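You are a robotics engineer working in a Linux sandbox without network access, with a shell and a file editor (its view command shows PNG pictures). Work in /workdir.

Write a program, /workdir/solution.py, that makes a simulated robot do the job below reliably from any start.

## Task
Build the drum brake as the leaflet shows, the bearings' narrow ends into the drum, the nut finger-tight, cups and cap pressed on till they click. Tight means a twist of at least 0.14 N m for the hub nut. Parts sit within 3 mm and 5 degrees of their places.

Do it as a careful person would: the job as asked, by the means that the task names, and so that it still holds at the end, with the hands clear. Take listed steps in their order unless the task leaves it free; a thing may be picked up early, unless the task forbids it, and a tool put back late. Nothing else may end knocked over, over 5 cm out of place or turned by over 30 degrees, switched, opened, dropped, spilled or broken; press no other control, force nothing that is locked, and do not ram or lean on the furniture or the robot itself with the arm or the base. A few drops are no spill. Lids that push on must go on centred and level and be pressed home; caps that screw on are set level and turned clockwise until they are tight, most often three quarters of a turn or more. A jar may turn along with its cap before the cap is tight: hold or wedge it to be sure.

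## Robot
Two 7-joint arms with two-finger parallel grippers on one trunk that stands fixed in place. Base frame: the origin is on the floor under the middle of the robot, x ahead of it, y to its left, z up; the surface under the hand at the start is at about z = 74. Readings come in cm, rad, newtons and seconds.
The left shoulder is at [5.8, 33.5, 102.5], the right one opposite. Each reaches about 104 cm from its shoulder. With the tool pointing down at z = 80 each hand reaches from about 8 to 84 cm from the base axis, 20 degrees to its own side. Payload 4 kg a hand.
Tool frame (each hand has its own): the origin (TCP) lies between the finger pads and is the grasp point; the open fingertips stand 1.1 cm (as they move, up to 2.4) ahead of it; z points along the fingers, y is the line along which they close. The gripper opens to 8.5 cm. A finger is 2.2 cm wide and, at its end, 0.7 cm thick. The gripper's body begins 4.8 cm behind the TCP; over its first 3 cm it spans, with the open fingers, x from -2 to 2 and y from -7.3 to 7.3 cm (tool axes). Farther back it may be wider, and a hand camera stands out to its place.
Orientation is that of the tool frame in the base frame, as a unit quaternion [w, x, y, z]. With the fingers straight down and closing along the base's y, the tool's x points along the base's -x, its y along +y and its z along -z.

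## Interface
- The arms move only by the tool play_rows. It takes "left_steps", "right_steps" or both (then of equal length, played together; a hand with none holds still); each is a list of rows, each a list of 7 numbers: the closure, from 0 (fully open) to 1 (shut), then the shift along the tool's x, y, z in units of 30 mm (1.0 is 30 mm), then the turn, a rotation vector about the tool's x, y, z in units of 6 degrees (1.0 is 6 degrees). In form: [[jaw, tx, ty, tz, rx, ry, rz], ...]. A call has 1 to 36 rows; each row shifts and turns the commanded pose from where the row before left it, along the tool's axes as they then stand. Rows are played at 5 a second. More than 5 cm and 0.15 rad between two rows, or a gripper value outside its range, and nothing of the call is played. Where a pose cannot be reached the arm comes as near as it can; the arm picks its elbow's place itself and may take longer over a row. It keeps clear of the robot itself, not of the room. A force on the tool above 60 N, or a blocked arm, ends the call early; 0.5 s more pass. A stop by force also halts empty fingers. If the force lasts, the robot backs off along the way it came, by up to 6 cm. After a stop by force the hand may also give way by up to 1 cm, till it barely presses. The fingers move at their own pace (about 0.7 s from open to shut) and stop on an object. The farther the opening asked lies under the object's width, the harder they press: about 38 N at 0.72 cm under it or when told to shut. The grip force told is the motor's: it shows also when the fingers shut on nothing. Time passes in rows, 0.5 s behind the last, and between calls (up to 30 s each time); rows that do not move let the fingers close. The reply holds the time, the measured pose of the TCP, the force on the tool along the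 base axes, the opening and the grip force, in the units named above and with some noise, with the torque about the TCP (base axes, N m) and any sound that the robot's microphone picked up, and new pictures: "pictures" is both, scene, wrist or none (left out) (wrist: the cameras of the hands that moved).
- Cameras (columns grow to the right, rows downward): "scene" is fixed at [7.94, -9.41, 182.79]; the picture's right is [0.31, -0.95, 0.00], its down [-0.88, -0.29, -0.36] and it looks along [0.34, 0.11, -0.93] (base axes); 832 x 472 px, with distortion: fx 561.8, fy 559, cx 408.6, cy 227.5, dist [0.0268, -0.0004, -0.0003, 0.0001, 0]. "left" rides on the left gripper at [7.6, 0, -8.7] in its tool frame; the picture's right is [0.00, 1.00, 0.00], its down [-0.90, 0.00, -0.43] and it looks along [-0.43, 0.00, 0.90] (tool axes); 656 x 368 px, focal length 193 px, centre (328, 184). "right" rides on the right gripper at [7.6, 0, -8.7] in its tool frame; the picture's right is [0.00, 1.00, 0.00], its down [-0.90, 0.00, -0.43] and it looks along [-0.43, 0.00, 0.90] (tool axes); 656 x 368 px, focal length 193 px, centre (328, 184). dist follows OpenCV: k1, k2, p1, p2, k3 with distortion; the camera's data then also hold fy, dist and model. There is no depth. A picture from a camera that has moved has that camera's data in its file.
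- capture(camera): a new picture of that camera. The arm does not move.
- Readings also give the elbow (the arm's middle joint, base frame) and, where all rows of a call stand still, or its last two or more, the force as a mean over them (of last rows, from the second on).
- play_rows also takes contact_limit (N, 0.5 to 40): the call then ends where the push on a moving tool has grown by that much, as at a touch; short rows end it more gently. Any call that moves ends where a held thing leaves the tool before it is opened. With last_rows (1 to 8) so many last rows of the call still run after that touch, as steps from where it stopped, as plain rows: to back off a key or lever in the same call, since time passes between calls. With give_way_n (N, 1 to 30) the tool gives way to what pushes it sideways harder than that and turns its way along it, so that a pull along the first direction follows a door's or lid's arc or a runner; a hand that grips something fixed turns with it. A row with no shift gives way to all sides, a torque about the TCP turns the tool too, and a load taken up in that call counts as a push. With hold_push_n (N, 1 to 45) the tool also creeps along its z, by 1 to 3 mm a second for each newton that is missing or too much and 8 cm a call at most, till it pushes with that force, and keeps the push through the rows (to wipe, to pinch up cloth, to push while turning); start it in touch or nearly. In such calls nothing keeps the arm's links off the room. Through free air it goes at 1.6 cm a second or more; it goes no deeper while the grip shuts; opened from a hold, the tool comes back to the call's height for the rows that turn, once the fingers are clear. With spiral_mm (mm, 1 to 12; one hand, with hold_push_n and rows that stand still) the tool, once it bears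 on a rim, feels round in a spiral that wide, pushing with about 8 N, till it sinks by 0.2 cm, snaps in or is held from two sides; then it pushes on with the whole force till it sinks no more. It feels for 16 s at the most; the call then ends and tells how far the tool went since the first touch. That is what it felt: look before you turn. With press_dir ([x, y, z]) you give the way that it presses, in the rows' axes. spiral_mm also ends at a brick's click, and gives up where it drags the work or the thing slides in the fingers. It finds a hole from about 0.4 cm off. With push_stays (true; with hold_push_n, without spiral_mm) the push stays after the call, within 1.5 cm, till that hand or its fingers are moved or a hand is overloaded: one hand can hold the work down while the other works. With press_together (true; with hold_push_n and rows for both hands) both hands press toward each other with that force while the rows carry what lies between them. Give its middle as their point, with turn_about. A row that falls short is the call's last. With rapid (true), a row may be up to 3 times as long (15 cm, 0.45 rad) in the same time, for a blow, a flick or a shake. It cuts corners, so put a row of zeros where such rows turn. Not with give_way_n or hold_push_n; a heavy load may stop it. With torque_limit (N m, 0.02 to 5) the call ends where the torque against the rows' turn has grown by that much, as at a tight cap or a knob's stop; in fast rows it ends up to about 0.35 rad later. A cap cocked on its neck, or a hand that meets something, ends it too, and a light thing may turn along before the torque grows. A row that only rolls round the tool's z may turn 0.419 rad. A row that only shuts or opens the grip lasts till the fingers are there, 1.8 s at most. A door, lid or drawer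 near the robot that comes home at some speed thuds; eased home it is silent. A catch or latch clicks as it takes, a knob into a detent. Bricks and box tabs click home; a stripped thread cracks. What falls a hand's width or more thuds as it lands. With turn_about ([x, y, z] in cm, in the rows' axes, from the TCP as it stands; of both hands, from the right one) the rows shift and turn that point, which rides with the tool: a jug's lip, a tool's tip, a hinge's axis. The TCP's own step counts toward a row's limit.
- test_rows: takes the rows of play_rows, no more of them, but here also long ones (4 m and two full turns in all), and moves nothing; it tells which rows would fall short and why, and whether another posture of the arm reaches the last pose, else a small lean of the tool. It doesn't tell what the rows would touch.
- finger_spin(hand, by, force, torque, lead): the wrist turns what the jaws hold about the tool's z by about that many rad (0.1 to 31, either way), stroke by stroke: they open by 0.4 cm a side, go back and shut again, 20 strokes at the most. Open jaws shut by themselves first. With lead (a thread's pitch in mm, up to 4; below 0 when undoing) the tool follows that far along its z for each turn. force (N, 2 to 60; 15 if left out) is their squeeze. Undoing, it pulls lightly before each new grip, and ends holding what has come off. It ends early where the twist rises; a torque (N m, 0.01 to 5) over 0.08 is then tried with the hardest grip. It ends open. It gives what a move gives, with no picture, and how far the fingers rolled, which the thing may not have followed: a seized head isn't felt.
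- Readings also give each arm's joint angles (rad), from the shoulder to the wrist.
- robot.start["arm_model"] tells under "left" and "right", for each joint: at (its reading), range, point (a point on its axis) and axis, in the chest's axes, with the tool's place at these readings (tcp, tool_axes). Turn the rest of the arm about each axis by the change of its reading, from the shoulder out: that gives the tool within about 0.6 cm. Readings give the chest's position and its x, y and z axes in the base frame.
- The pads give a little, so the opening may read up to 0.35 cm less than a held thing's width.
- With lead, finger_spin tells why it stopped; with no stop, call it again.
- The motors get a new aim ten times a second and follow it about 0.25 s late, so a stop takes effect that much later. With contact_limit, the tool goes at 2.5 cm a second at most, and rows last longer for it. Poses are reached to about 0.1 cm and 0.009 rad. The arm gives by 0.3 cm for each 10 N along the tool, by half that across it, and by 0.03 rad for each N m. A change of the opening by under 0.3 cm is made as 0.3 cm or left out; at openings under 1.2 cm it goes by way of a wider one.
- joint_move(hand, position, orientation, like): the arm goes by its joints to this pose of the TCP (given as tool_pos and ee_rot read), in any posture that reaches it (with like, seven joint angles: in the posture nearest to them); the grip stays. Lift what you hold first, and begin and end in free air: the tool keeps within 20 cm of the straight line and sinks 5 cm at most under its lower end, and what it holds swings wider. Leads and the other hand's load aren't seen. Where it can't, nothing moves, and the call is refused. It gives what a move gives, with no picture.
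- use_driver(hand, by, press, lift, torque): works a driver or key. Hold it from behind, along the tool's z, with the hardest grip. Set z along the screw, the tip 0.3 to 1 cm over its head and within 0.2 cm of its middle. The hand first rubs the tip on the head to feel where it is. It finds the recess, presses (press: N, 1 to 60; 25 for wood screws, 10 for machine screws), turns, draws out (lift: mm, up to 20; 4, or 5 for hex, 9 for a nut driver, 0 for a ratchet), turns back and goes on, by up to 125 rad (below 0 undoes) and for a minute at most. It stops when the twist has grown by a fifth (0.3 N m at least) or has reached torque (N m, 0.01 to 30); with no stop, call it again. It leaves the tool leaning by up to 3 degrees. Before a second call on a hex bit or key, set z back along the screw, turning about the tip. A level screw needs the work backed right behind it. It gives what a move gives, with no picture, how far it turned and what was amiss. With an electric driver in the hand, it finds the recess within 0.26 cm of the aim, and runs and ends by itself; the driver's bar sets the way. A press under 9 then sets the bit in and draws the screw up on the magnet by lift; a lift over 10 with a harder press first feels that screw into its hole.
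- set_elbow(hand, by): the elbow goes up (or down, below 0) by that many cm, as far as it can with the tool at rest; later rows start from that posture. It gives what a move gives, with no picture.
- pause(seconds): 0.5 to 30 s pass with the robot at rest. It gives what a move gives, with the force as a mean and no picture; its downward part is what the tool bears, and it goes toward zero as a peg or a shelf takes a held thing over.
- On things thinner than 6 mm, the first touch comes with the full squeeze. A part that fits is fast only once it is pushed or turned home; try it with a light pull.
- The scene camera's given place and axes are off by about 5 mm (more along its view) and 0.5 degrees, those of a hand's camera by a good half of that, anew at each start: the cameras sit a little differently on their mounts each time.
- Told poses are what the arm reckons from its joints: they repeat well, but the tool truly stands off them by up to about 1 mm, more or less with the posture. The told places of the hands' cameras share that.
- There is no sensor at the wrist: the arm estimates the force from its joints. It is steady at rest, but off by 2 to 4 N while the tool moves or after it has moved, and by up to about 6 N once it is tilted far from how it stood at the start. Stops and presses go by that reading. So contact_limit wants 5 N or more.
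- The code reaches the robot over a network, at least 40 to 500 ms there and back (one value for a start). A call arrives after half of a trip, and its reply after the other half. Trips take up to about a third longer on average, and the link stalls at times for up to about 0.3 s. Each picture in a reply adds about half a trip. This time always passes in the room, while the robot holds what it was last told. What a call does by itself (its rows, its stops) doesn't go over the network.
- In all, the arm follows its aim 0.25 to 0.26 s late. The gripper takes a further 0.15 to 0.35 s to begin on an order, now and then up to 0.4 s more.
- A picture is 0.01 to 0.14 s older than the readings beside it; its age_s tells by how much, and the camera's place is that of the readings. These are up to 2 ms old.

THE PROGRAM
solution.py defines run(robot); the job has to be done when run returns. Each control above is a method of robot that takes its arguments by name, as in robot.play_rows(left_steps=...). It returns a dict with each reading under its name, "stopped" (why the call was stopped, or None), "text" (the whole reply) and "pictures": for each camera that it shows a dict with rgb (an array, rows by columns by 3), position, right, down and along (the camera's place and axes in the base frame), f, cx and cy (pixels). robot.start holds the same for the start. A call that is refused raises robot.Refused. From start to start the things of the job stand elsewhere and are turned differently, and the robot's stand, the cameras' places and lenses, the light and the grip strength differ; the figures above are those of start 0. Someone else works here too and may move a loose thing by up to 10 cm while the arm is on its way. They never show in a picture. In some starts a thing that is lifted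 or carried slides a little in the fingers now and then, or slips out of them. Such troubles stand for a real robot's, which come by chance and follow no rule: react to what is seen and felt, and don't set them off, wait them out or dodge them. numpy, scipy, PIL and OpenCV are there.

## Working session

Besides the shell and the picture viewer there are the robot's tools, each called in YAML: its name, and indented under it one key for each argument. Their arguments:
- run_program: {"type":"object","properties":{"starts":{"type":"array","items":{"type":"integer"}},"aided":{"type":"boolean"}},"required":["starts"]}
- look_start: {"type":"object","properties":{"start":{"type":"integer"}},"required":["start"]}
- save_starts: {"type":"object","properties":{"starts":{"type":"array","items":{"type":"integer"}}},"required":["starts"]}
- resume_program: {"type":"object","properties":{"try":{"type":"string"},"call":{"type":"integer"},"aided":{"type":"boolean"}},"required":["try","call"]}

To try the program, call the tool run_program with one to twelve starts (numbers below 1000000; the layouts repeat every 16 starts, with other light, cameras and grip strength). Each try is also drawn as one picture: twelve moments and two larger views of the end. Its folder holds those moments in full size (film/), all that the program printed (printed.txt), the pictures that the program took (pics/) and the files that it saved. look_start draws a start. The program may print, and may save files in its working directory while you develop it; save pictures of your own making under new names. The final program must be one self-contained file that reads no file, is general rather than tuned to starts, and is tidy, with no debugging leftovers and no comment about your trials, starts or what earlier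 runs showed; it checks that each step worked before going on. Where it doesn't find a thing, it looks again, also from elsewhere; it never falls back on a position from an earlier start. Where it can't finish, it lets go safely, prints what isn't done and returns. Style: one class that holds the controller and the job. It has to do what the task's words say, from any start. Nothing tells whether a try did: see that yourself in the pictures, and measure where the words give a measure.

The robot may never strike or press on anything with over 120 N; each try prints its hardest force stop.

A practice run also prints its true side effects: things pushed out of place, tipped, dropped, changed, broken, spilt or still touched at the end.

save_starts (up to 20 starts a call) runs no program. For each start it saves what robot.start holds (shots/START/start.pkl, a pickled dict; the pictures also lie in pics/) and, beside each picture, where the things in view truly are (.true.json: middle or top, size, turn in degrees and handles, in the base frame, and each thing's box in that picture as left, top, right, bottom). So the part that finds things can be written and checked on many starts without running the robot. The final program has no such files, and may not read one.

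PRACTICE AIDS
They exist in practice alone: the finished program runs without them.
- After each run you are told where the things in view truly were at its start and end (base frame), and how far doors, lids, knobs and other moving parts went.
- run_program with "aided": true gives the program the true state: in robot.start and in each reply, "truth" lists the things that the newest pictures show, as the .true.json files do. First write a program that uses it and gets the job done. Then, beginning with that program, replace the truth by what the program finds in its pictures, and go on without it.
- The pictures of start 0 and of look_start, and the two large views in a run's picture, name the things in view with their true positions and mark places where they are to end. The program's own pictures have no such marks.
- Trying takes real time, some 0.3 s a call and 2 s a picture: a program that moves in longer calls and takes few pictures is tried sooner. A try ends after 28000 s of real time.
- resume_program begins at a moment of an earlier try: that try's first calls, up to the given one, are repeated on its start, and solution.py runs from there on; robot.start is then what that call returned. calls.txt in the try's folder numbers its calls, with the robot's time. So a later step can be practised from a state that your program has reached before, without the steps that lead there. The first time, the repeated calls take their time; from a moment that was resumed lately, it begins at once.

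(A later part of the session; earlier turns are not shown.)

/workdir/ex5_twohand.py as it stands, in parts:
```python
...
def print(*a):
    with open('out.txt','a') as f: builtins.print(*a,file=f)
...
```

```bash
cd /workdir && sed -n 520,760p src/c_robot.py; cat src/z_dev.py
```

```text
                break
        #D log("  pressed" if done else "NOTE unpressed", height, force[2], self.clicked)
        self.go((clear, 0.5))
        self.move((shift(z=3) @ clear, 1))
        return done

    def tighten(self, step, nut):
        """Runs the nut down its thread till the twist rises; backs it off a little if that is short of its seat."""
        width = KINDS["nut"].width
        height = nut[2, 3] + step.tips[2] + tip_reach(width)
        goal = upright(*self.plate[:2, 3], height, wrap(yaw_of(nut), 60))
        self.gap[self.hand] = width + SLACK
        self.move((shift(z=2.5) @ goal, 1.5))
        self.lower((goal, 0.4))
        for _ in range(ATTEMPTS):
            reply = self.robot.finger_spin(hand=self.hand, by=31, force=15, torque=NUT_TORQUE, lead=NUT_LEAD)
            self.note(reply, [self.hand])
            self.gap[self.hand] = self.opening()
            #D log("  spun", six(inverse(self.plate @ step.seat) @ self.tool())[:3], feel(self))
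            if "torque asked for" in reply["text"]:
                if self.is_seated(step, [self.look()]):
                    self.release()
                    return
                self.note(self.robot.finger_spin(hand=self.hand, by=-3, force=30, lead=-NUT_LEAD), [self.hand])
        raise RuntimeError("it does not come tight")

    def find_over_seat(self, step, views, heights):
        """The part's pose if the views show it near one of these heights over its seat. The nut may be turned."""
        views = [screened(view, self.brake()) for view in views]
        yaws = range(0, 60, 4) if step.name == "nut" else [0]
        trials = [self.plate @ step.seat @ shift(z=height) @ turn("z", yaw) for height in heights for yaw in yaws]
        trial = max(trials, key=lambda pose: support(views, KINDS[step.name].solids, pose))
        score, pose = locate(views, KINDS[step.name], trial, (0.1, 0.1, 0.3, 2, 2, 3))
        #D log("  RESULT", score, six(inverse(self.plate @ step.seat) @ pose), tru(step.name, pose))
        seen = score > SEEN + 0.1 and distance(pose, trial) < 0.3 and angle_between(pose, trial) < 5
        return pose if seen else None

    def is_seated(self, step, views):
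        return self.find_over_seat(step, views, [0]) is not None

    def verify(self, step):
        """Makes sure by sight that the part is in its seat, from more sides if the first look leaves a doubt."""
        views, yaws = [self.look()], [135, 45]
        while not self.is_seated(step, views[-2:]):
            if not yaws:
                raise RuntimeError("it is not in its seat")
            #D log("NOTE again")
            views.append(self.look_over(step.seat, yaws.pop()))

    def bring(self, step):
        """Gets the part onto what guides it, unless an earlier attempt has left it there; gives its pose."""
        if self.is_missing(step.name) and (self.taken or step.name in self.dropped):
            views = [self.look_over(step.seat, yaw) for yaw in (45, 135)]
            pose = self.find_over_seat(step, views, np.arange(0, step.entry, 0.15))
            #D log("NOTE guide", pose is not None)
            if pose is not None:
                return pose
            self.search_brake(step.name)
        self.pick(step, self.claim(step.name))
        return self.insert(step)

    def fit_part(self, step):
        pose = self.bring(step)
        if step.name == "nut":
            self.tighten(step, pose)
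        yaws = SIDES[self.hand] * (step.yaw + np.array([0, 90, 45, 135]))
        if step.name in PRESSES and not any(self.press(step, yaw) for yaw in yaws):
            raise RuntimeError("it does not go home")
        self.verify(step)

    # ------------------------------------------------------------ the drum

    def grip_drum(self, part):
        """Brings both hands down on the drum's studs and shuts them."""
        grasps = {}
        self.use("right")
        for hand in ("right", "left"):
            self.hand, self.gap[hand] = hand, KINDS["drum"].width + SLACK
            goal = shift(z=3) @ part.pose @ DRUM_GRASPS[hand]
            if hand == "left":
                self.travel(BESIDE_DRUM)
                self.move((shift(-4, 6, 12) @ goal, FAST), (shift(z=9) @ goal, FAST), (goal, FAST))
            else:
                self.travel(goal)
            part = self.inspect(part, 1.0)
            grasps[hand] = part.pose @ DRUM_GRASPS[hand]
        for hand in SIDES:
            self.hand = hand
            self.move((shift(z=2.5) @ grasps[hand], 1))
            if self.lower((grasps[hand], 0.4)) and distance(self.tool(), grasps[hand]) > 0.15:
                raise RuntimeError("the fingers met something on their way down")
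        for hand in SIDES:
            self.hand = hand
            if abs(self.grip(0) - KINDS["drum"].width) > 0.3:
                raise RuntimeError("the grip missed it")
            #D log("  gripped", feel(self))
        self.taken = part._replace(pose=grasps["right"] @ inverse(DRUM_GRASPS["right"]))
        self.held = inverse(self.tool()) @ self.taken.pose

    def carry(self, *legs, **options):
        """Takes the drum along the legs with both hands; tells whether it was stopped."""
        start = self.tool("right") @ self.held
        poses = [pose @ inverse(start) for pose in route(start, *legs)]
        return bool(self.play({hand: [pose @ self.aim[hand] for pose in poses] for hand in SIDES}, **options))

    def check_drum(self):
        """Measures with both cameras how the drum hangs in the hands; gives its pose."""
        self.play({hand: [self.aim[hand]] for hand in SIDES}, pictures="wrist")
        across = self.plates["right"] @ inverse(self.plates["left"])
        left, right = (self.view_of(hand) for hand in SIDES)
        left = left._replace(camera=across @ left.camera)
        views = [screened(left, right.screens), screened(right, left.screens)]
        expected = right.tool @ self.held
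        trials = [expected @ slid_drum(*slides) for slides in product((0, 0.35, 0.7, 1.05, 1.4), repeat=2)]
        trials = sorted(trials, key=lambda pose: -support(views, DRUM, pose))[:3] + [expected]
        pose = max((refine(views, DRUM, pose, (0.2, 0.2, 0.4, 3, 3, 1), (8, 5, 3, 2, 1.5, 1.5)) for pose in trials),
                   key=lambda pose: support(views, DRUM, pose))
        #D log("  drum", [support([v], DRUM, pose) for v in views], six(inverse(expected) @ pose), tru("drum", pose), "at", six(inverse(self.plate) @ pose), [self.readings[h + "_wrist_force"] for h in SIDES])
        if support(views, DRUM, pose) < SEEN:
            raise RuntimeError("it has slid in the fingers")
        self.held = inverse(right.tool) @ pose
        return pose

    def mount_drum(self, step):
        """Carries the drum over the spindle and lowers it there, lining it up by sight at each stage."""
        seat = self.plate @ step.seat
        away = shift(*0.04 * (self.taken.pose - seat)[:2, 3]) @ self.taken.pose
        over_seat = shift(z=step.entry + 1.8) @ seat
        over_table = shift(z=over_seat[2, 3] - away[2, 3]) @ away
        self.carry((shift(z=1.5) @ away, 0.3), (shift(z=3) @ away, 0.5))
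        self.check_drum()
        self.carry((over_table, 0.8))
        self.check_drum()
        self.carry((over_table, 0.8), (over_seat, 0.8))
        self.check_drum()
        for height in (step.entry + 0.6, 3.6, 3.3):
            self.carry((shift(z=self.height_over(seat)) @ seat, 0.2), (shift(z=height) @ seat, 0.4))
            self.check_drum()
        lowest, highest = step.drop
        for repeat in range(REPEATS):
            if repeat:
                self.carry((shift(z=self.height_over(seat) + 0.5) @ seat, 0.15))
                self.check_drum()
            self.carry((shift(z=self.height_over(seat)) @ seat, 0.2), (shift(z=lowest) @ seat, 0.15),
                       contact_limit=TOUCH)
            x, y, z = (inverse(seat) @ self.check_drum())[:3, 3]
            if z < highest and np.hypot(x, y) < 0.1 + 0.07 * repeat:
                return
            #D log("NOTE drum again", x, y, z)
        raise RuntimeError("it does not go onto its seat")

    def return_drum(self):
        """Sets the drum down where it was taken from."""
        here, there = self.tool("right") @ self.held, self.taken.pose
        there = shift(*0.04 * (there - self.plate)[:2, 3]) @ there
        far = np.linalg.norm((here - there)[:2, 3]) > 2
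        height = self.plate[2, 3] + SPINDLE_TOP + 2 if far else here[2, 3]
        self.carry(*((shift(z=height - pose[2, 3]) @ pose, 0.6) for pose in (here, there)))
        self.carry((shift(z=-0.5) @ there, 0.3), contact_limit=TOUCH)

    def leave_drum(self):
        """Opens both hands and takes the left one away."""
        self.held = None
        self.gap = dict.fromkeys(SIDES, KINDS["drum"].width + SLACK)
        self.play({hand: [self.aim[hand]] * 5 for hand in SIDES})
        for hand in ("right", "left"):
            self.hand = hand
            self.move((self.raised(3), 1))
        self.move((shift(-4, 6, 4) @ self.aim["left"], FAST), (BESIDE_DRUM, FAST))
        self.use("right")

    def bring_drum(self, step):
        part = self.claim("drum")
        yaw = yaw_of(part.pose)
        try:
            self.grip_drum(part._replace(pose=part.pose @ turn("z", wrap(yaw + 20, 90) - 20 - yaw)))
            self.mount_drum(step)
        except RuntimeError:
            if self.held is not None:
                self.return_drum()
            raise
        finally:
            self.leave_drum()

    def fit_drum(self, step):
        if not (self.is_missing("drum") and self.taken):
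            self.bring_drum(step)
        self.verify(step)

    # ------------------------------------------------------------ the job

    def recover(self):
        """Draws the hand back and lays down what it holds; if it is empty, forgets where the loose parts lay."""
        self.stay()
        self.go((self.aim[self.hand] @ shift(z=-4), 1.5))
        self.unwind()
        if self.held is None:
            self.loose = []
        else:
            self.put_down()

    def attempt(self, action, *arguments):
        """Does the action, and after a setback begins it anew. Gives the last setback, or None once it has worked."""
        setback = None
        for _ in range(ATTEMPTS):
            #D log("STEP", arguments[0].name, _) if arguments else 0
            try:
                if setback:
                    self.recover()
                action(*arguments)
                return None
            except (RuntimeError, self.robot.Refused) as error:
                #D log("SETBACK", error)
                setback = str(error)
        return setback

    def withdraw(self):
        """Leaves the working hand empty and clear of the brake, as the other one is."""
        if self.held is not None:
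            self.put_down()
        self.park()

    def build(self):
        setback = self.attempt(self.set_up)
        for step in STEPS:
            self.balked, self.taken = [], None
            setback = setback or self.attempt(self.fit_drum if step.name == "drum" else self.fit_part, step)
            if not setback:
                self.built.append(step)
        self.attempt(self.withdraw)
        if setback:
            missing = [step.name for step in STEPS[len(self.built):]]
            print(f"Stopped at the {missing[0]}: {setback}. Not fitted: {', '.join(missing)}.")
        else:
            print("The brake is built.")


def run(robot):
    BrakeBuilder(robot).build()

import pickle, sys, time, traceback
np.set_printoptions(precision=2, suppress=True, linewidth=250)
TN={'wheel cylinder':'wheel cylinder','shoe':'lined shoe','hold-down spring':'hold-down spring','spring cup':'spring cup','strut':'adjuster strut','return spring':'return spring','large bearing':'large bearing','drum':'hub drum','small bearing':'small bearing','washer':'thrust washer','nut':'hub nut','cap':'grease cap'}
DEV=dict(calls=0,pics=0,t=0,views=[],truth=None)
def six(T): return np.r_[T[:3,3],np.degrees(rotvec(T))]
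def tpose(t):
    sh=t['name']=='lined shoe'
    return shift(*t['centre'][:2],t['foot_top_z'][0])@turn('z',t['yaw']+(-90 if sh else 90))@shift(0,1.21*sh)
def fmt(a):
    if isinstance(a,(float,np.floating)): return f'{a:.2f}'
    if isinstance(a,(np.ndarray,list,tuple)): return '['+' '.join(fmt(x) for x in a)+']'
    return str(a)
def log(*a):
    with open('out.txt','a') as f: f.write(f"c{DEV['calls']} p{DEV['pics']} t{DEV['t']:.0f} "+' '.join(fmt(x) for x in a).replace('0.','.').replace('-.00','0').replace(' .00',' 0').replace('[.00','[0')+'\n') if False else f.write(f"c{DEV['calls']} p{DEV['pics']} t{DEV['t']:.0f} "+' '.join(fmt(x) for x in a)+'\n')
def tru(name,pose):
    L=[t for t in DEV['truth'] or [] if t['name']==TN[name]]
    if not L: return ''
    t=min(L,key=lambda t:np.linalg.norm(np.array(t['centre'])-pose[:3,3]))
    return f"TRUE {t['centre'][:2]} foot {t['foot_top_z'][0]} yaw {t['yaw']} tilt {t['tilt']}"
def feel(s): return f"F{fmt(s.readings[s.hand+'_wrist_force'])} gap {s.readings[s.hand+'_finger_gap']}"
STD=('time_s','left_','right_','chest','left joints','right joints','stops so far')
_note=BrakeBuilder.note
def note(s,r,hands):
    DEV['calls']+=1;DEV['t']=r['time_s']
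    if r.get('pictures'): DEV['pics']+=1;DEV['truth']=r.get('truth')
    ex=[l for l in r['text'].split('\n') if not l.startswith(STD) and 'as much as was asked' not in l and not l.startswith(('picture','truth'))]
    if ex: log('  >>',ex)
    DEV.setdefault('J',[]).extend((h,len(s.built),r[h+'_tool_pos'],r[h+'_ee_rot'],r[h+'_joint angles']) for h in hands)
    return _note(s,r,hands)
BrakeBuilder.note=note
_view=BrakeBuilder.view_of
def view_of(s,h):
    v=_view(s,h)
    if traceback.extract_stack()[-3].name!='survey': DEV['all']={}
    else: DEV.setdefault('all',{}).update({(t['name'],round(t['centre'][0]),round(t['centre'][1])):t for t in DEV['truth'] or []})
    DEV['views'].append(dict(pic=DEV['pics'],call=DEV['calls'],hand=h,tool=v.tool,camera=v.camera,focal=v.focal,centre=v.centre,gap=s.readings[h+'_finger_gap'],truth=DEV['truth'],by=[f.name for f in traceback.extract_stack()[-5:-2]],
        plates=dict(s.plates),mount=dict(s.mount),built=len(s.built),held=s.held,loose=[(p.name,p.pose,bool(p.rest)) for p in s.loose]))
    pickle.dump(DEV['views'],open('views.pkl','wb'));return v
BrakeBuilder.view_of=view_of
def dev_survey(s,names):
    log('SURVEY missing',[n for n in dict.fromkeys(names) if names.count(n)>sum(p.name==n for p in s.loose)])
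    for t in DEV.get('all',{}).values():
        if t['tilt']>8 or (t['foot_top_z'][0]>74.3 and t['name']==TN[names[0]] and not(t['name']=='thrust washer' and t['foot_top_z'][0]==75.2) and names[0] not in [b.name for b in s.built]): log('NOTE odd',t['name'],t['centre'],t['tilt'])
def run(robot):
    t0=time.process_time()
    try: BrakeBuilder(robot).build()
    except Exception: log(traceback.format_exc());print(traceback.format_exc()[-400:])
    pickle.dump(DEV.get('J'),open('joints.pkl','wb'))
    log('END cpu',time.process_time()-t0)
```

```bash
cd /workdir && cat src/b_parts.py
```

```text
# ---------------------------------------------------------------- the brake and its parts

ALONG_X = np.array([[0, 0, 1, 0], [1, 0, 0, 0], [0, 1, 0, 0], [0, 0, 0, 1.0]])
ALONG_Y = turn("x", 90)

TABLE = 74.0
SIDES = {"left": 1, "right": -1}
WRIST_RANGE = 140
GRAZE = -0.15  # the height at which the fingertips just bear on what a thin part lies on
SEEN = 0.3  # the least support for a model that is really there
FAINT = 0.2  # the same for a part that the fingers can feel as well

# The plate's frame has its origin in the middle of its top face and x toward the cylinder's socket.
PLATE_RADIUS, PLATE_HEIGHT = 10.2, 5.0
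SPINDLE_TOP = 9.2
PIN_Y, PIN_TOP = 7.0, 3.45
PEG_X, PEG_Y, PEG_TOP = 4.05, 5.67, 2.8
SOCKET_X = 6.41
WEB_TOP, DRUM_TOP = 1.65, 4.59
REST_HEIGHT = 1.2

PLATE = [
    tube(PLATE_RADIUS, -0.3, 0),
    lathe([(0, 0), (1.79, 0), (1.79, 1.2), (1.24, 1.2), (1.24, 2.75), (0.845, 3.5), (0.845, 7.2), (0.795, 7.22),
           (0.795, 8.98), (0.62, SPINDLE_TOP), (0, SPINDLE_TOP)]),
    prism([(-2.66, 0), (2.66, 0), (2.66, 2.13), (2.27, 2.55), (-2.27, 2.55), (-2.66, 2.13)], -7.36, -5.34, ALONG_X),
    *(tube(0.15, 0, PIN_TOP, pose=shift(0, side * PIN_Y)) for side in (-1, 1)),
    *(block(0.155, 2.0, 0, 0.5, shift(SOCKET_X + side * 1.355)) for side in (-1, 1)),
    *(block(1.2, 0.155, 0, 0.5, shift(SOCKET_X, side * 1.855)) for side in (-1, 1))]

STAND = [block(7.5, 7.5, -PLATE_HEIGHT, 1.2 - PLATE_HEIGHT)]

CYLINDER = [
    block(0.9, 1.5, 0, 0.6),
    lathe([(0, -2.66), (0.64, -2.66), (1.06, -2.16), (1.06, -1.77), (1.135, -1.77), (1.135, 1.77), (1.06, 1.77),
           (1.06, 2.16), (0.64, 2.66), (0, 2.66)], shift(z=1.71) @ ALONG_Y),
    tube(0.37, 2.6, 3.11),
    tube(0.17, 3.11, 3.55)]

SHOE = placed(shift(0, -PIN_Y) @ turn("z", 90), [
    tube(8.46, 0, 3.0, 8.2, arc=63.9),
    tube(8.85, 0.1, 2.9, 8.46, arc=56.0),
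    prism(np.vstack([arc_points(8.2, -70.6, 70.6, 25), arc_points(5.58, 60.8, -60.8, 19)]), 1.35, WEB_TOP),
    *(tube(0.24, low, low + 0.02, pose=shift(PIN_Y)) for low in (1.35, WEB_TOP - 0.02)),
    *(tube(0.2, WEB_TOP, PEG_TOP, pose=shift(PEG_Y, side * PEG_X)) for side in (-1, 1))])

EYES = [solid for side in (-1, 1) for solid in (
    tube(0.685, 0.15, 0.53, 0.305, shift(0, side * PEG_Y)), block(0.27, 0.65, 0.15, 0.53, shift(0, side * 4.37)))]
STRUT = EYES + [block(0.39, 3.73, 0.1, 1.07), tube(0.72, -0.24, 0.24, pose=shift(z=0.81) @ ALONG_Y)]
RETURN_SPRING = EYES + [tube(0.56, -3.75, 3.75, pose=shift(z=0.6) @ ALONG_Y)]

DRUM = [
    lathe([(9.1, 0), (9.63, 0), (9.63, 4.29), (2.79, 4.29), (2.79, 5.84), (2.35, 5.84), (2.35, 6.67), (2.11, 6.67),
           (2.05, 5.29), (1.5, 5.28), (1.32, 5.28), (1.32, 2.0)]),
    *(lathe([(0, 4.29), (0.57, 4.29), (0.57, 6.31), (0.51, 6.46), (0, 6.46)], turn("z", angle) @ shift(5.2))
      for angle in (45, 135, 225, 315))]

SPRING = [tube(0.63, 0, 1.02, 0.43)]
CUP = [tube(0.905, 0, 0.76, 0.21)]
LARGE_BEARING = [lathe([(1.284, 0), (2.2, 0), (1.89, 1.34), (1.284, 1.34)])]
SMALL_BEARING = [lathe([(0.876, 0), (1.52, 0), (1.89, 1.13), (0.876, 1.13)])]
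WASHER = [tube(1.81, 0, 0.28, 0.856)]
WASHER_REST = [block(1.5, 0.5, -REST_HEIGHT, 0, shift(0, side * 1.1)) for side in (-1, 1)]
NUT = [prism(arc_points(1.395, 0, 300, 6), 0, 1.29), tube(0.81, 1.27, 1.29)]
CAP = [lathe([(0, 3.35), (2.55, 3.35), (2.55, 0), (2.75, 0), (2.75, 3.39), (2.6, 3.645), (0, 3.8)])]

# period: the turn after which the part looks the same (0 if round). width: what the fingers span on it.
# fall: how it lies, if that is not the right way up.
Kind = namedtuple("Kind", "solids period colour width fall", defaults=[None])
KINDS = {
    "wheel cylinder": Kind(CYLINDER, 180, "metal", 5.3),
    "shoe": Kind(SHOE, 360, "metal", 0.75),
    "hold-down spring": Kind(SPRING, 0, "red", 1.35),
    "spring cup": Kind(CUP, 0, "metal", 1.75),
    "strut": Kind(STRUT, 180, "metal", 0.85),
    "return spring": Kind(RETURN_SPRING, 180, "green", 1.2),
    "large bearing": Kind(LARGE_BEARING, 0, "metal", 4.5),
    "drum": Kind(DRUM, 90, "metal", 1.12),
    "small bearing": Kind(SMALL_BEARING, 0, "metal", 3.85),
    "washer": Kind(WASHER, 0, "metal", 3.45),
    "nut": Kind(NUT, 60, "metal", 2.4),
    "cap": Kind(CAP, 0, "metal", 5.45),
}

# A part that lies loose: its pose in the base frame and, unless it is on the bare table, the model of what it lies on.
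Part = namedtuple("Part", "name kind pose rest")

# seat: the part's place on the plate. entry: how far over its seat it first meets what guides it there.
# drop: the least and the greatest height over its seat at which it is let go.
# tips and yaw: where the fingertips hold it, in the seat's frame.
Step = namedtuple("Step", "name seat entry drop tips yaw")
STEPS = [
    Step("wheel cylinder", shift(SOCKET_X), 0.5, (-0.15, 0.28), (0, 0, 0.9), 180),
    *(Step("shoe", turn("z", yaw) @ shift(0, PIN_Y), 2.1, (-0.15, 1.4), (0, 1.5, 1.85), 0) for yaw in (0, 180)),
    *(Step("hold-down spring", shift(0, side * PIN_Y, WEB_TOP), 1.8, (-0.05, 0.6), (0, -0.5 * side, 0.06), 90)
      for side in (1, -1)),
    *(Step("spring cup", shift(0, side * PIN_Y, 2.85), 0.6, (0, 0.33), (0, 0, 0.06), 90) for side in (1, -1)),
    Step("strut", shift(PEG_X, 0, 1.72), 0.95, (-0.15, 0.4), (0, 3.3, 0.06), 90),
    Step("return spring", shift(-PEG_X, 0, 1.72), 0.95, (0.15, 0.5), (0, 3.6, 0.06), 90),
    Step("large bearing", shift(z=1.2), 8.0, (0.85, 3.0), (0, 0, 0), 0),
    Step("drum", shift(z=0.3), 8.9, (-0.5, 0.3), None, None),
    Step("small bearing", shift(z=5.6), 3.6, (1.4, 3.35), (0, 0, 0.1), 0),
    Step("washer", shift(z=6.9), 2.3, (0.9, 1.35), (0, 0, -0.5), 0),
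    Step("nut", shift(z=7.25), 1.95, (0.7, 1.25), (0, 0, 0.3), 0),
    Step("cap", shift(z=6.15), 3.05, (-0.15, 0.5), (0, 0, 1.6), 90),
]

# The hands' holds on two opposite studs of the drum, which is too heavy for one. The left leans out of the way.
DRUM_GRASPS = {
    "right": hold_at(turn("z", -45) @ upright(5.2, 0, 4.45, 180), 1.12),
    "left": hold_at(turn("z", 135) @ upright(5.0, 0, 5.0, 0) @ turn("y", 30), 1.12),
}
BESIDE_DRUM = upright(40, 8, 98, 135)  # where the left hand turns, clear of the right one

# The parts that are pressed home from above: the opening of the fingers and the height of the part's top.
PRESSES = {"spring cup": (0, 0.67), "large bearing": (2.65, 1.39), "small bearing": (1.9, 1.15), "washer": (1.9, 0.2),
           "cap": (0, 3.7)}
CLICKING = ("spring cup", "cap")
TINY = ("hold-down spring", "spring cup")  # out of reach if they fall into the brake, so they are carried round it

# The ways in which a dropped part may come to lie. lie: its pose in a level frame on the table.
# first: the fingertips' pose in that frame, and the width, with which one hand picks it up.
# second: the same in the part's own frame for the other hand, which takes it over; None if it is too small for two.
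Fall = namedtuple("Fall", "name period lie first second")
FALLS = [
    Fall("wheel cylinder", 360, shift(z=1.135) @ turn("y", 85) @ shift(z=-1.71),
         (upright(0, 0, 0.35, 0), 5.3), (upright(0, 0, 0.9, 90), 2.27)),
    Fall("shoe", 360, shift(z=3) @ turn("y", 180), (upright(0, 1.5, 1.85, 0), 0.75), (upright(0, 1.5, 1.85, 0), 0.75)),
    *(Fall("shoe", 360, shift(0, -1.5, 1.85) @ turn("x", -90) @ turn("z", rock),
           (upright(-2.3, 0, 0.06, 0), 2.95), (upright(3.2, 0.9, 1.85, -22), 0.75)) for rock in (-7, 7)),
    Fall("strut", 360, shift(-0.6, 0, 0.7) @ turn("y", 90),
         (upright(0, -2.6, 0.06, 90), 1.0), (upright(0, 2.6, 0.06, 90), 0.85)),
    *(Fall("return spring", 360, shift(z=0.6) @ turn("y", roll) @ shift(z=-0.6),
           (upright(0, -2.6, 0.06, 90), 1.2), (upright(0, 2.6, 0.06, 90), 1.2)) for roll in (100, 180)),
    Fall("large bearing", 0, shift(z=1.4) @ turn("y", 180),
         (upright(0, 0, 0.1, 0), 4.5), (upright(0, 0, -0.4, 90), 4.5)),
    Fall("small bearing", 0, shift(z=1.15) @ turn("y", 180),
         (upright(0, 0, GRAZE, 0), 3.75), (upright(0, 0, 0.1, 90), 3.85)),
    Fall("cap", 0, shift(z=3.8) @ turn("y", 180), (upright(0, 0, 1.6, 0), 5.45), (upright(0, 0, 1.6, 90), 5.45)),
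    Fall("cap", 360, shift(-1.8, 0, 2.75) @ turn("y", 90),
         (upright(0, 0, 1.9, 0), 5.45), (upright(0, 0, 1.6, 90), 5.45)),
    Fall("hold-down spring", 180, shift(-0.51, 0, 0.65) @ turn("y", 90), (upright(0, 0, 0.06, 0), 1.35), None),
    Fall("spring cup", 180, shift(-0.38, 0, 0.88) @ turn("y", 90), (upright(0, 0, 0.2, 0), 1.75), None),
    Fall("nut", 180, shift(-0.65, 0, 1.21) @ turn("y", 90) @ turn("z", 90), (upright(0, 0, 0.4, 0), 2.7), None),
]
MEETING = shift(42, 0, 100)  # where one hand passes a part to the other


def ways_to_lie(name):
    """The kinds of a part that has been dropped: the right way up or fallen over."""
    kind = KINDS[name]
    return [kind] + [Kind(placed(fall.lie, kind.solids), fall.period, kind.colour, fall.first[1], fall)
                     for fall in FALLS if fall.name == name]


def offering(hand, other):
    """The pose in which a hand holds a part out to the other one, given that one's pose in its own frame."""
    inward = (0, 0, 1) - other[:3, 2]
    down = (0, 0, 1) + other[:3, 2] if other[2, 2] > -0.8 else (-1, 0, 0)
    axes = Rotation.align_vectors([(0, -SIDES[hand], 0), (0, 0, -1)], [inward, down])[0]
    return MEETING @ nudge([0, 0, 0, *axes.as_rotvec()]) @ shift(*-other[:3, 3] / 2)


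def slid_drum(left, right):
    """The drum's change of pose as its studs slide down by so much in the left and the right hand."""
    tilt = turn("z", 45) @ turn("x", np.degrees((right - left) / 10.4)) @ turn("z", -45)
    return shift(z=5.5 - (left + right) / 2) @ tilt @ shift(z=-5.5)


def pad_solids(gap):
    """The two finger pads in the tool's frame."""
    tip = tip_reach(gap)
    outline = [(-1.1, tip - 3.75), (1.1, tip - 3.75), (1.1, tip - 0.2), (0.9, tip), (-0.9, tip), (-1.1, tip - 0.2)]
    return [prism(outline, gap / 2, gap / 2 + 0.72, turn("z", angle) @ ALONG_Y) for angle in (0, 180)]


def crowding(tool, gap, points):
    """How near the points come to the gripper and its camera: 0 if they are well clear, over 100 if they touch."""
    points = apply(inverse(tool), points)
    points = points[np.linalg.norm(points, axis=1) < 16]
    cost = 0
    for margin, weight in ((0.9, 1), (0.5, 3), (0.25, 10), (0.05, 100)):
        solids = gripper_solids(gap, margin) + [block(3.5 + margin, 4.5 + margin, -13, -6.5 + margin, shift(6.5))]
        if not any(inside(solid, apply(inverse(solid.pose), points)).any() for solid in solids):
            break
        cost += weight
    return cost


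def is_covered(tool, gap, solids):
    """Whether one of the solids bars a fingertip's way to its place."""
    tips = [(0, side * (gap / 2 + 0.35), tip_reach(gap) - 0.4) for side in (-1, 1)]
    return hidden(apply(tool, tips), apply(tool, (0, 0, -500)), solids).any()


def fitting_holds(step, hand, seat, lowest):
    """The tool's poses, in the part's frame, with which this hand can bring the part to its seat."""
    kind = KINDS[step.name]
    hold = hold_at(upright(*step.tips[:2], max(step.tips[2], lowest), step.yaw), kind.width)
    holds = [hold, turn("z", 180) @ hold if kind.period == 180 else hold @ turn("z", 180)]
    holds = [hold for hold in holds if abs(wrist_yaw(hand, seat @ hold)) < WRIST_RANGE]
    return holds[:2 if kind.period == 360 else 1]


def makeshift_holds(step, kind):
    """Holds, each with its width, that serve to fetch a part out of a tight place.

    They take it at other points too, near the edge of the pads or with a leaning tool.
    """
    _, y, z = step.tips
    tips = upright(0, y if kind.period else 0, max(z, GRAZE), step.yaw)
    pinches = [(tips, kind.width)]
    if kind.fall:
        pinches = [kind.fall.first]
    elif step.name == "wheel cylinder":
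        pinches += [(tips @ turn("z", 90) @ shift(x), 2.27) for x in (-0.6, 0.6)]
    elif step.name == "shoe":
        pinches += [(shift(0, -PIN_Y) @ turn("z", yaw) @ shift(0, PIN_Y) @ tips, kind.width) for yaw in (-18, 18)]
    elif kind.period == 180:
        pinches += [(shift(0, 1.6 - y) @ tips, kind.width)]
    ways = [shift(-0.25) @ turn("y", lean) @ shift(0.9) for lean in (35, 55)]
    ways += [shift(z=np.radians(x * lean - abs(lean))) @ turn("y", lean) @ shift(x)
             for lean, x in product((0, -12, 12), (0, -0.7, 0.7))]
    return [(hold_at(tips @ turn("z", yaw) @ way, width), width)
            for tips, width in pinches for yaw in ((0, 180) if kind.period > 90 else (0,)) for way in ways]


def turned(part, yaw):
    """The part turned about its own axis on what it lies on."""
    return part._replace(pose=part.pose @ turn("z", yaw), rest=placed(turn("z", -yaw), part.rest))


def wrist_yaw(hand, tool):
    """The tool's yaw from the middle of the wrist's range, which turns along as the arm swings to the side."""
    return wrap(yaw_of(tool) - 115 * SIDES[hand] - 1.5 * tool[1, 3])


def locate(views, kind, pose, spread):
    """The support and the pose of a part that is near this pose."""
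    pose = refine(views, kind.solids, pose, (*spread[:5], spread[5] if kind.period else 0))
    return support(views, kind.solids, pose), pose


def settle(views, part, radius):
    """The part where the views best show it, lying level within the radius of its supposed place."""
    kind, pose = part.kind, part.pose
    solids, period = kind.solids + part.rest, 180 if part.rest else kind.period
    size = max(np.abs(apply(solid.pose, bounds(solid))[:, :2]).max() for solid in solids)
    pixel = distance(views[0].camera, pose) / views[0].focal
    step = np.degrees(1.5 * pixel / size)
    steps = int((10 if kind.period > 90 and size > 4 else period / 2) / step + 0.5)
    pose = sweep(views[0], solids, [pose @ turn("z", step * k) for k in range(-steps, steps + 1)], radius, pixel)[1]
    return part._replace(pose=refine(views, solids, pose, (0.2, 0.2, 0.01, 0, 0, 2 * bool(period)), (2.5, 1.5, 1.5)))


def prop_up(views, part):
    """The part leaning on something, if the views bear that out much better than its lying level."""
    trials = [shift(z=0.4) @ part.pose @ turn("z", way) @ turn("x", 15) @ turn("z", -way) for way in range(0, 360, 60)]
    poses = [refine(views, part.kind.solids, pose, (0.5, 0.5, 0.7, 10, 10, 5 * bool(part.kind.period)), (6, 4, 3))
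             for pose in trials]
    score, pose = max((locate(views, part.kind, pose, (0.3, 0.3, 0.3, 6, 6, 3)) for pose in poses),
                      key=lambda find: find[0])
    better = score > max(support(views, part.kind.solids, part.pose), SEEN) + 0.12
    return part._replace(pose=pose) if better and tilt_of(pose) > 3 else part


def settle_dropped(view, part, radius):
    """As settle, for a part that may have fallen over: of its ways to lie, the one with the most edges borne out."""
    def evidence(guess):
        count = len(visible_edges(view, guess.kind.solids, guess.pose))
        return count * (support([view], guess.kind.solids, guess.pose, strict=True) - 0.1)

    kinds = ways_to_lie(part.name)
    best = max((settle([view], turned(part, yaw)._replace(kind=kind), radius)
                for kind in kinds for yaw in range(0, kind.period or 1, 180)), key=evidence)
    #D log("NOTE lies", [round(evidence(best._replace(kind=kind)), 1) for kind in kinds])
    return max((best._replace(kind=kind) for kind in kinds), key=evidence)


def unexplained(view, pose):
    """The view without the edges that its screens, which stand near this pose, account for."""
    edges = visible_edges(view._replace(screens=[]), placed(inverse(pose), view.screens), pose, 1.0)
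    keep = np.ones(view.image.shape[:2], np.float32)
    for pixel in edge_pixels(view, pose, edges)[0].round().astype(int).tolist():
        cv2.circle(keep, pixel, 2, 0, -1)
    return view._replace(grain=view.grain * keep[..., None])


def find_astray(views, name, faces):
    """A list that holds the part if the views show it lying on one of these faces of the brake."""
    def score(find):
        return support(views, find.kind.solids, find.pose, strict=True)

    views, finds = [unexplained(view, faces[0]) for view in views], []
    for face, kind in product(faces, ways_to_lie(name)):
        trials = [face @ turn("z", yaw) for yaw in range(0, kind.period or 1, 6)]
        for index, view in enumerate(views[:1] if kind.period > 90 else views):
            coarse = view._replace(grain=cv2.GaussianBlur(view.grain, (0, 0), 1), screens=[])
            part = Part(name, kind, sweep(coarse, kind.solids, trials, PLATE_RADIUS, 0.2)[1], [])
            finds.append(settle(views[index:] + views[:index], part, 0.8))
    best = max((prop_up(views, part) for part in sorted(finds, key=score)[-5:]), key=score)
    #D log("NOTE astray", score(best), best.pose[:3, 3], "tilt", tilt_of(best.pose), "fall" * bool(best.kind.fall))
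    return [best] if support(views, best.kind.solids, best.pose) > SEEN else []


def overlap(first, second):
    """Whether two parts would be in each other's place."""
    for part, other in ((first, second), (second, first)):
        points = apply(part.pose, surface_points(part.kind.solids))
        if np.linalg.norm(points[:, :2] - other.pose[:2, 3], axis=1).min() < 0.5:
            return True
    return np.linalg.norm((first.pose - second.pose)[:2, 3]) < 1.2


def find_parts(views, names, table, doubted, dropped):
    """The parts of these names that the views show on the table.

    Finds at the doubted poses count for less. Parts with the dropped names may have fallen over.
    """
    masks = [colour_masks(view, table) for view in views]
    models = [(name, kind, []) for name in dict.fromkeys(names) for kind in ways_to_lie(name)
              if name in dropped or not kind.fall]
    models += [(name, KINDS[name], WASHER_REST) for name in names if name == "washer"]
    candidates = []
    for name, kind, rest in models:
        colour = [mask[kind.colour] for mask in masks]
        for match, pose in likely_places(views, colour, kind.solids, kind.period, table + REST_HEIGHT * bool(rest)):
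            near = sorted(views, key=lambda view: -len(visible_edges(view, kind.solids, pose)))[:3]
            part = settle(near, Part(name, kind, pose, rest), 0.8)
            if name in dropped and FAINT < support(near, kind.solids, part.pose) < 0.55:
                part = prop_up(near, part)
            if support(near, kind.solids, part.pose) > SEEN + 0.08:
                score = sum(support(near, kind.solids + under, part.pose, strict=True) for under in ([], rest))
                doubts = sum(distance(part.pose, other) < 1 for other in doubted)
                candidates.append((match * score ** 2 / 2 ** doubts, part))
    #D DEV["cand"] = candidates
    spots = []
    for merit, part in sorted(candidates, key=lambda candidate: -candidate[0]):
        readings = next((readings for best, readings in spots if overlap(best, part)), None)
        if readings:
            readings.setdefault(part.name, (merit, part))
        else:
            spots.append((part, {part.name: (merit, part)}))
    merits = np.array([[readings.get(name, [0])[0] for _, readings in spots] for name in names])
    return [spots[k][1][names[n]][1] for n, k in zip(*linear_sum_assignment(-merits)) if merits[n, k]]
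```

```bash
cd /workdir && ls; ls -d */037* 2>/dev/null; cat o.sh; cat rs.py; cat v/go.txt; cat jt.py; cat lib.py | head -40
```

```text
__pycache__
arm.py
dims.py
dimsX.pkl
dimsX2.pkl
dimsX_cam.pkl
dimsX_tool.pkl
dr.sh
ed.py
ex1.py
ex2.py
ex3.py
ex3b.py
ex4.py
ex5.py
ex5_twohand.py
ex6.py
ex7.py
geo.py
jt.py
lib.py
mk.sh
o.sh
pics
rs.py
runs
sh.py
shots
show.sh
sl.py
sm.py
solution.py
src
src_v1
src_v2
src_v3
st.py
start0
t1.py
t10.py
t11.py
t12.py
t13.py
t14.py
t15.py
t16.py
t17.py
t18.py
t19.py
t2.py
t20.py
t3.py
t4.py
t5.py
t6.py
t7.py
t8.py
t9.py
v
vw.py
xlib.py
runs/037_start64
runs/037_start65
runs/037_start66
runs/037_start67
runs/037_start68
runs/037_start69
#!/bin/bash
# o.sh RUN START FROM TO [width]
awk -v a=$3 -v b=$4 '{c=substr($1,2)+0; if(c>=a&&c<=b){$2="";print}}' runs/$(printf %03d $1)_start$2/out.txt | sed 's/\b0\.\([0-9]\)/.\1/g; s/; the commanded pose is now the measured one//' | cut -c1-${5:-150}
from lib import *
# rs.py RUN START CALL HAND < body : builds a dev solution that resumes with the recorded state and runs body(s)
run,n,call=map(int,sys.argv[1:4]);r=[q for q in recs(run,n) if q['call']<=call][-1]
st={k:r[k] for k in('plates','mount','built','held','loose')}
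open('v/resume.py','w').write(f'''
ST=pickle.loads({pickle.dumps(st)!r})
_init=BrakeBuilder.__init__
def init(s,robot):
    class R: start=dict(robot.start,pictures={{h:dict(right=[1,0,0],down=[0,1,0],along=[0,0,1],position=[0,0,0]) for h in SIDES}})
    _init(s,R);s.robot=robot;s.plates=ST['plates'];s.mount=ST['mount'];s.built=STEPS[:ST['built']];s.hand={sys.argv[4]!r}
    s.loose=[Part(a,KINDS[a],b,WASHER_REST if c else []) for a,b,c in [q for q in ST['loose'] if len(q)==3]];s.gap={{h:min(8.5,s.readings[h+'_finger_gap']) for h in SIDES}}
BrakeBuilder.__init__=init
def build(s):
    step=STEPS[len(s.built)]
'''+''.join('    '+l for l in sys.stdin)+'BrakeBuilder.build=build\n')
import os;os.system('./mk.sh dev v/resume.py')
s.dropped={step.name};s.taken=Part(step.name,KINDS[step.name],np.eye(4),[]);s.loose=[]
for step in STEPS[len(s.built):][:N]:
    e=s.attempt(s.fit_drum if step.name=='drum' else s.fit_part,step);print(step.name,e)
    if e: break
    s.built.append(step);s.balked,s.taken=[],None
import sys,glob,pickle,numpy as np
np.set_printoptions(precision=2,suppress=True,linewidth=200)
st=pickle.load(open('shots/0/start.pkl','rb'))
for h in ('left','right'):
    R=np.array(st['arm_model'][h]['range']);J=[]
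    for run in sys.argv[1:]:
        for d in glob.glob(f'runs/{int(run):03d}_*/joints.pkl'):
            J+=[(j[4],d[5:-11],j[1],j[2]) for j in pickle.load(open(d,'rb')) if j[0]==h]
    A=np.array([j[0] for j in J]);M=np.minimum(A-R[:,0],R[:,1]-A)
    print(h,'range',R[:,1],'margin',M.min(0))
    for k in np.flatnonzero(M.min(0)<0.2):
        i=M[:,k].argmin();print('  j',k+1,J[i][1:],A[i],(M[:,k]<.2).sum())
import pickle,json,glob,time,re,sys
from geo import grid,gam,Image
def log(*a): print(' '.join(fmt(x) for x in a))
src=''.join(open(f).read() for f in sorted(glob.glob('src/[a-y]_*.py')))
exec(compile(re.sub(r'(?m)^( *)#D ',r'\1',src) if '-D' in sys.argv else src,'solution_src','exec'))
_d=open('src/z_dev.py').read();exec(_d[:_d.index('def log(')])
def rundir(run,start): return glob.glob(f'runs/{run:03d}_start{start}')[0]
def recs(run,start): return pickle.load(open(rundir(run,start)+'/views.pkl','rb'))
def rgb_of(run,start,r):
    d=rundir(run,start);N=sorted({int(f.split('/')[-1].split('_')[0]) for f in glob.glob(d+'/pics/*.png')})
    return np.array(Image.open(f"{d}/pics/{N[r['pic']-(len(N)==recs(run,start)[-1]['pic'])]:03d}_{r['hand']}.png").convert('RGB'))
def mkview(run,start,r):
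    im=cv2.GaussianBlur(rgb_of(run,start,r).astype(np.float32),(0,0),.5)
    return View(im,grain_of(im),r['tool'],r['camera'],r['focal'],r['centre'],placed(r['tool'],gripper_solids(r['gap'],.08)))
def rec(run,start,call,hand=None): return [r for r in recs(run,start) if r['call']==call and hand in(None,r['hand'])][0]
def brake_of(r):
    P=r['plates'][r['hand']];return placed(P,PLATE+STAND)+[s for st in STEPS[:r['built']] for s in placed(P@st.seat,KINDS[st.name].solids)]
def start_truth(n):
    T={}
    for f in glob.glob(f'shots/{n%16}/pics/000_*.true.json'):
        for t in json.load(open(f))['things']: T[t['name'],tuple(t['centre'])]=t
    return list(T.values())
def builder(run,n,r):
    class Rb: pass
    rb=Rb();rb.start=pickle.load(open(f'shots/{n%16}/start.pkl','rb'));B=BrakeBuilder(rb)
    B.plates=r['plates'];B.mount=r['mount'];B.built=STEPS[:r['built']];B.hand=r['hand'];B.loose=[Part(a,KINDS[a],b,WASHER_REST if c else []) for a,b,c in r['loose']];return B
def surveys(run,n):
    R=[r for r in recs(run,n) if 'survey' in r['by'][-2:]];k=4 if run<19 else 6
    return [R[i:i+k] for i in range(0,len(R)-k+1,k)]
def sviews(run,n,rs): return [screened(mkview(run,n,r),brake_of(r)) for r in rs],rs[-1]['plates'][rs[-1]['hand']][2,3]-5,list({(t['name'],round(t['centre'][0]),round(t['centre'][1])):t for r in rs for t in r['truth']}.values())
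```

```bash
cd /workdir; grep -n "STEP drum" -A14 runs/037_start64/out.txt | cut -c1-230 | head -60; cat > /tmp/a.py <<'E'
import pickle,numpy as np,glob
np.set_printoptions(precision=2,suppress=True,linewidth=200)
for d in ['runs/037_start64','runs/037_start67']:
    J=pickle.load(open(d+'/joints.pkl','rb'))
    print(d)
    for j in [j for j in J if j[1]==10][:16]: print(j[0],j[2],np.array(j[4]))
E
python3 /tmp/a.py
```

```text
211:c410 p111 t871 STEP drum 0
212-c412 p112 t879   inspect 1.00 0.78 464 moved [-0.05 -0.04 -0.13] TRUE [55.9, -21.2] foot 74.0 yaw -87.0 tilt 0 [55.92 -21.25 3.52]
213-c414 p112 t887   >> [left hand out of reach, approached as far as the arm can: row 4 (row 4: the arm would meet the other arm; short by 2.4 cm and 0.07 rad)]
214-c418 p112 t893   >> [left hand out of reach, approached as far as the arm can: row 1 (row 1: the arm would meet the other arm; short by 3.4 cm and 0.0 rad)]
215-c418 p112 t893 SETBACK the arm fell short
216:c418 p112 t893 STEP drum 1
217-c420 p112 t895   >> [left hand out of reach, approached as far as the arm can: row 1 (row 1: the arm would meet the other arm; short by 1.3 cm and 0.0 rad)]
218-c433 p118 t926 SURVEY missing []
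219-c435 p119 t946   inspect 1.00 0.80 468 moved [0.03 0.00 -0.03] TRUE [55.9, -21.2] foot 74.0 yaw -87.0 tilt 0 [55.95 -21.21 3.48]
220-c437 p119 t954   >> [left hand out of reach, approached as far as the arm can: row 4 (row 4: the arm would meet the other arm; short by 1.9 cm and 0.052 rad)]
221-c442 p119 t965 SETBACK the arm fell short
222:c442 p119 t965 STEP drum 2
223-c444 p119 t967 NOTE unwind [-2.46 -0.96 -1.89 1.32 -0.90 1.46 -0.22]
224-c459 p125 t1004 SURVEY missing []
225-c462 p126 t1030   inspect 1.00 0.79 469 moved [0.02 -0.01 -0.18] TRUE [55.9, -21.2] foot 74.0 yaw -87.0 tilt 0 [55.95 -21.23 3.31]
226-c465 p127 t1041   inspect 1.00 0.66 784 moved [0.03 0.08 0.32] TRUE [55.9, -21.2] foot 74.0 yaw -87.0 tilt 0 [55.97 -21.14 3.63]
227-c471 p127 t1052   gripped F[-1.90 2.60 -0.50] gap 1.12
228-c473 p127 t1055   gripped F[1.00 -0.90 -0.10] gap 1.12
229-c475 p128 t1058   drum [0.70 0.77] [0.10 0.03 -0.06 -0.72 -0.67 -0.70] TRUE [56.0, -22.1] foot 76.6 yaw -87.0 tilt 1 at [2.03 -25.22 -2.18 -0.77 -0.54 2.66] [[1.40 1.20 -15.50] [-1.10 0.50 -13.40]]
230-c477 p129 t1065   drum [0.70 0.75] [0.01 0.00 0.03 0.23 0.08 0.66] TRUE [56.0, -22.2] foot 89.9 yaw -86.0 tilt 0 at [1.99 -25.16 10.98 0.19 0.11 3.84] [[-0.50 0.40 -14.40] [0.30 2.80 -13.40]]
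231-c479 p130 t1075   drum [0.66 0.67] [-0.08 -0.01 -0.07 0.08 0.18 0.24] TRUE [54.0, 3.0] foot 90.1 yaw -90.0 tilt 0 at [0.03 0.00 11.14 0.29 0.40 0.38] [[0.40 -0.80 -15.20] [0.00 2.10 -14.50]]
232-c481 p131 t1079   drum [0.66 0.68] [-0.05 -0.01 0.06 0.31 0.38 -0.12] TRUE [53.9, 3.0] foot 88.7 yaw -90.0 tilt 0 at [-0.10 0.02 9.77 0.27 0.30 -0.21] [[-0.70 -0.60 -13.80] [0.10 1.10 -13.00]]
233-c483 p132 t1086   drum [0.66 0.68] [0.02 0.00 -0.03 0.07 -0.19 0.07] TRUE [54.0, 3.1] foot 82.8 yaw -90.0 tilt 0 at [0.08 0.02 3.86 -0.08 -0.33 -0.28] [[2.90 1.00 -12.80] [0.20 0.70 -13.20]]
234-c485 p133 t1089   drum [0.64 0.66] [0.04 0.02 0.02 -0.13 0.01 -0.26] TRUE [54.0, 3.0] foot 82.6 yaw -90.0 tilt 0 at [0.00 -0.04 3.63 -0.12 -0.11 0.08] [[1.60 0.30 -13.60] [0.10 0.90 -12.20]]
235-c487 p134 t1097   drum [0.63 0.61] [-0.20 0.17 -0.45 1.38 1.58 -0.19] TRUE [54.0, 3.1] foot 78.9 yaw -90.0 tilt 2 at [-0.07 0.13 0.36 1.27 1.21 -0.22] [[1.60 0.00 -12.70] [2.70 0.60 -11.70]]
236-c487 p134 t1097 NOTE drum again -0.07 0.13 0.06
runs/037_start64
right [59.8, -24.74, 83.94] [-2.46 -1.07 -1.91  1.41 -1.02  1.36 -0.14]
right [59.78, -24.69, 83.97] [-2.45 -1.07 -1.91  1.41 -1.02  1.36 -0.14]
left [39.77, 7.95, 97.91] [ 0.43  0.35 -0.28  1.68  0.1   1.13  0.06]
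left [44.74, -4.99, 96.75] [ 0.61  0.41 -0.25  1.69  0.2   0.71 -0.2 ]
left [44.76, -4.96, 96.77] [ 0.61  0.41 -0.25  1.69  0.2   0.7  -0.2 ]
right [59.78, -24.69, 83.97] [-2.45 -1.07 -1.91  1.41 -1.02  1.36 -0.14]
right [59.8, -24.59, 86.98] [-2.45 -1.03 -1.88  1.38 -0.98  1.41 -0.17]
left [44.78, -4.93, 99.83] [ 0.6   0.38 -0.26  1.63  0.18  0.79 -0.18]
left [44.37, -4.39, 100.13] [ 0.59  0.36 -0.26  1.65  0.18  0.8  -0.18]
left [44.38, -4.41, 100.14] [ 0.59  0.36 -0.26  1.65  0.18  0.8  -0.18]
left [44.38, -4.41, 100.14] [ 0.59  0.36 -0.26  1.65  0.18  0.8  -0.18]
left [58.16, 22.04, 94.9] [-0.21  0.74 -0.8   1.32  0.52  1.29  2.56]
left [58.12, 22.04, 94.87] [-0.21  0.73 -0.8   1.32  0.52  1.29  2.56]
left [37.92, 13.98, 94.98] [-0.15  0.41 -0.93  1.87  0.37  1.05  2.23]
left [37.97, 13.99, 94.97] [-0.15  0.41 -0.92  1.87  0.37  1.05  2.23]
left [39.0, 36.06, 95.0] [-0.78  0.27 -0.83  1.98  0.24  0.98  2.59]
runs/037_start67
right [66.29, -23.85, 84.04] [ 0.38  0.93  0.51  1.15 -0.44  1.17 -0.58]
right [66.24, -23.86, 83.99] [ 0.38  0.93  0.51  1.15 -0.44  1.17 -0.58]
left [39.87, 7.92, 97.99] [ 0.53  0.34 -0.14  1.67  0.05  1.14  0.1 ]
left [57.36, -16.61, 84.26] [ 0.77  0.84 -0.02  1.4   0.16  0.38 -0.21]
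left [57.34, -16.57, 84.22] [ 0.77  0.84 -0.02  1.4   0.16  0.38 -0.21]
left [57.34, -16.52, 83.6] [ 0.78  0.85 -0.01  1.41  0.16  0.37 -0.23]
left [57.41, -16.55, 81.21] [ 0.78  0.89 -0.    1.42  0.16  0.32 -0.23]
right [66.22, -23.87, 83.39] [ 0.38  0.93  0.51  1.16 -0.44  1.16 -0.57]
right [66.25, -23.84, 80.92] [ 0.39  0.97  0.52  1.18 -0.47  1.11 -0.55]
left [57.43, -16.54, 81.21] [ 0.78  0.89 -0.    1.42  0.16  0.32 -0.23]
left [57.43, -16.54, 81.21] [ 0.78  0.89 -0.    1.42  0.16  0.32 -0.23]
right [66.25, -23.86, 80.98] [ 0.39  0.97  0.52  1.18 -0.47  1.11 -0.55]
right [66.25, -23.86, 80.98] [ 0.39  0.97  0.52  1.18 -0.47  1.11 -0.55]
left [57.79, -17.52, 84.13] [ 0.78  0.86 -0.02  1.35  0.15  0.42 -0.22]
right [66.51, -24.89, 83.83] [ 0.37  0.93  0.52  1.15 -0.45  1.17 -0.55]
left [57.77, -17.48, 84.13] [ 0.78  0.86 -0.02  1.35  0.15  0.42 -0.23]
```

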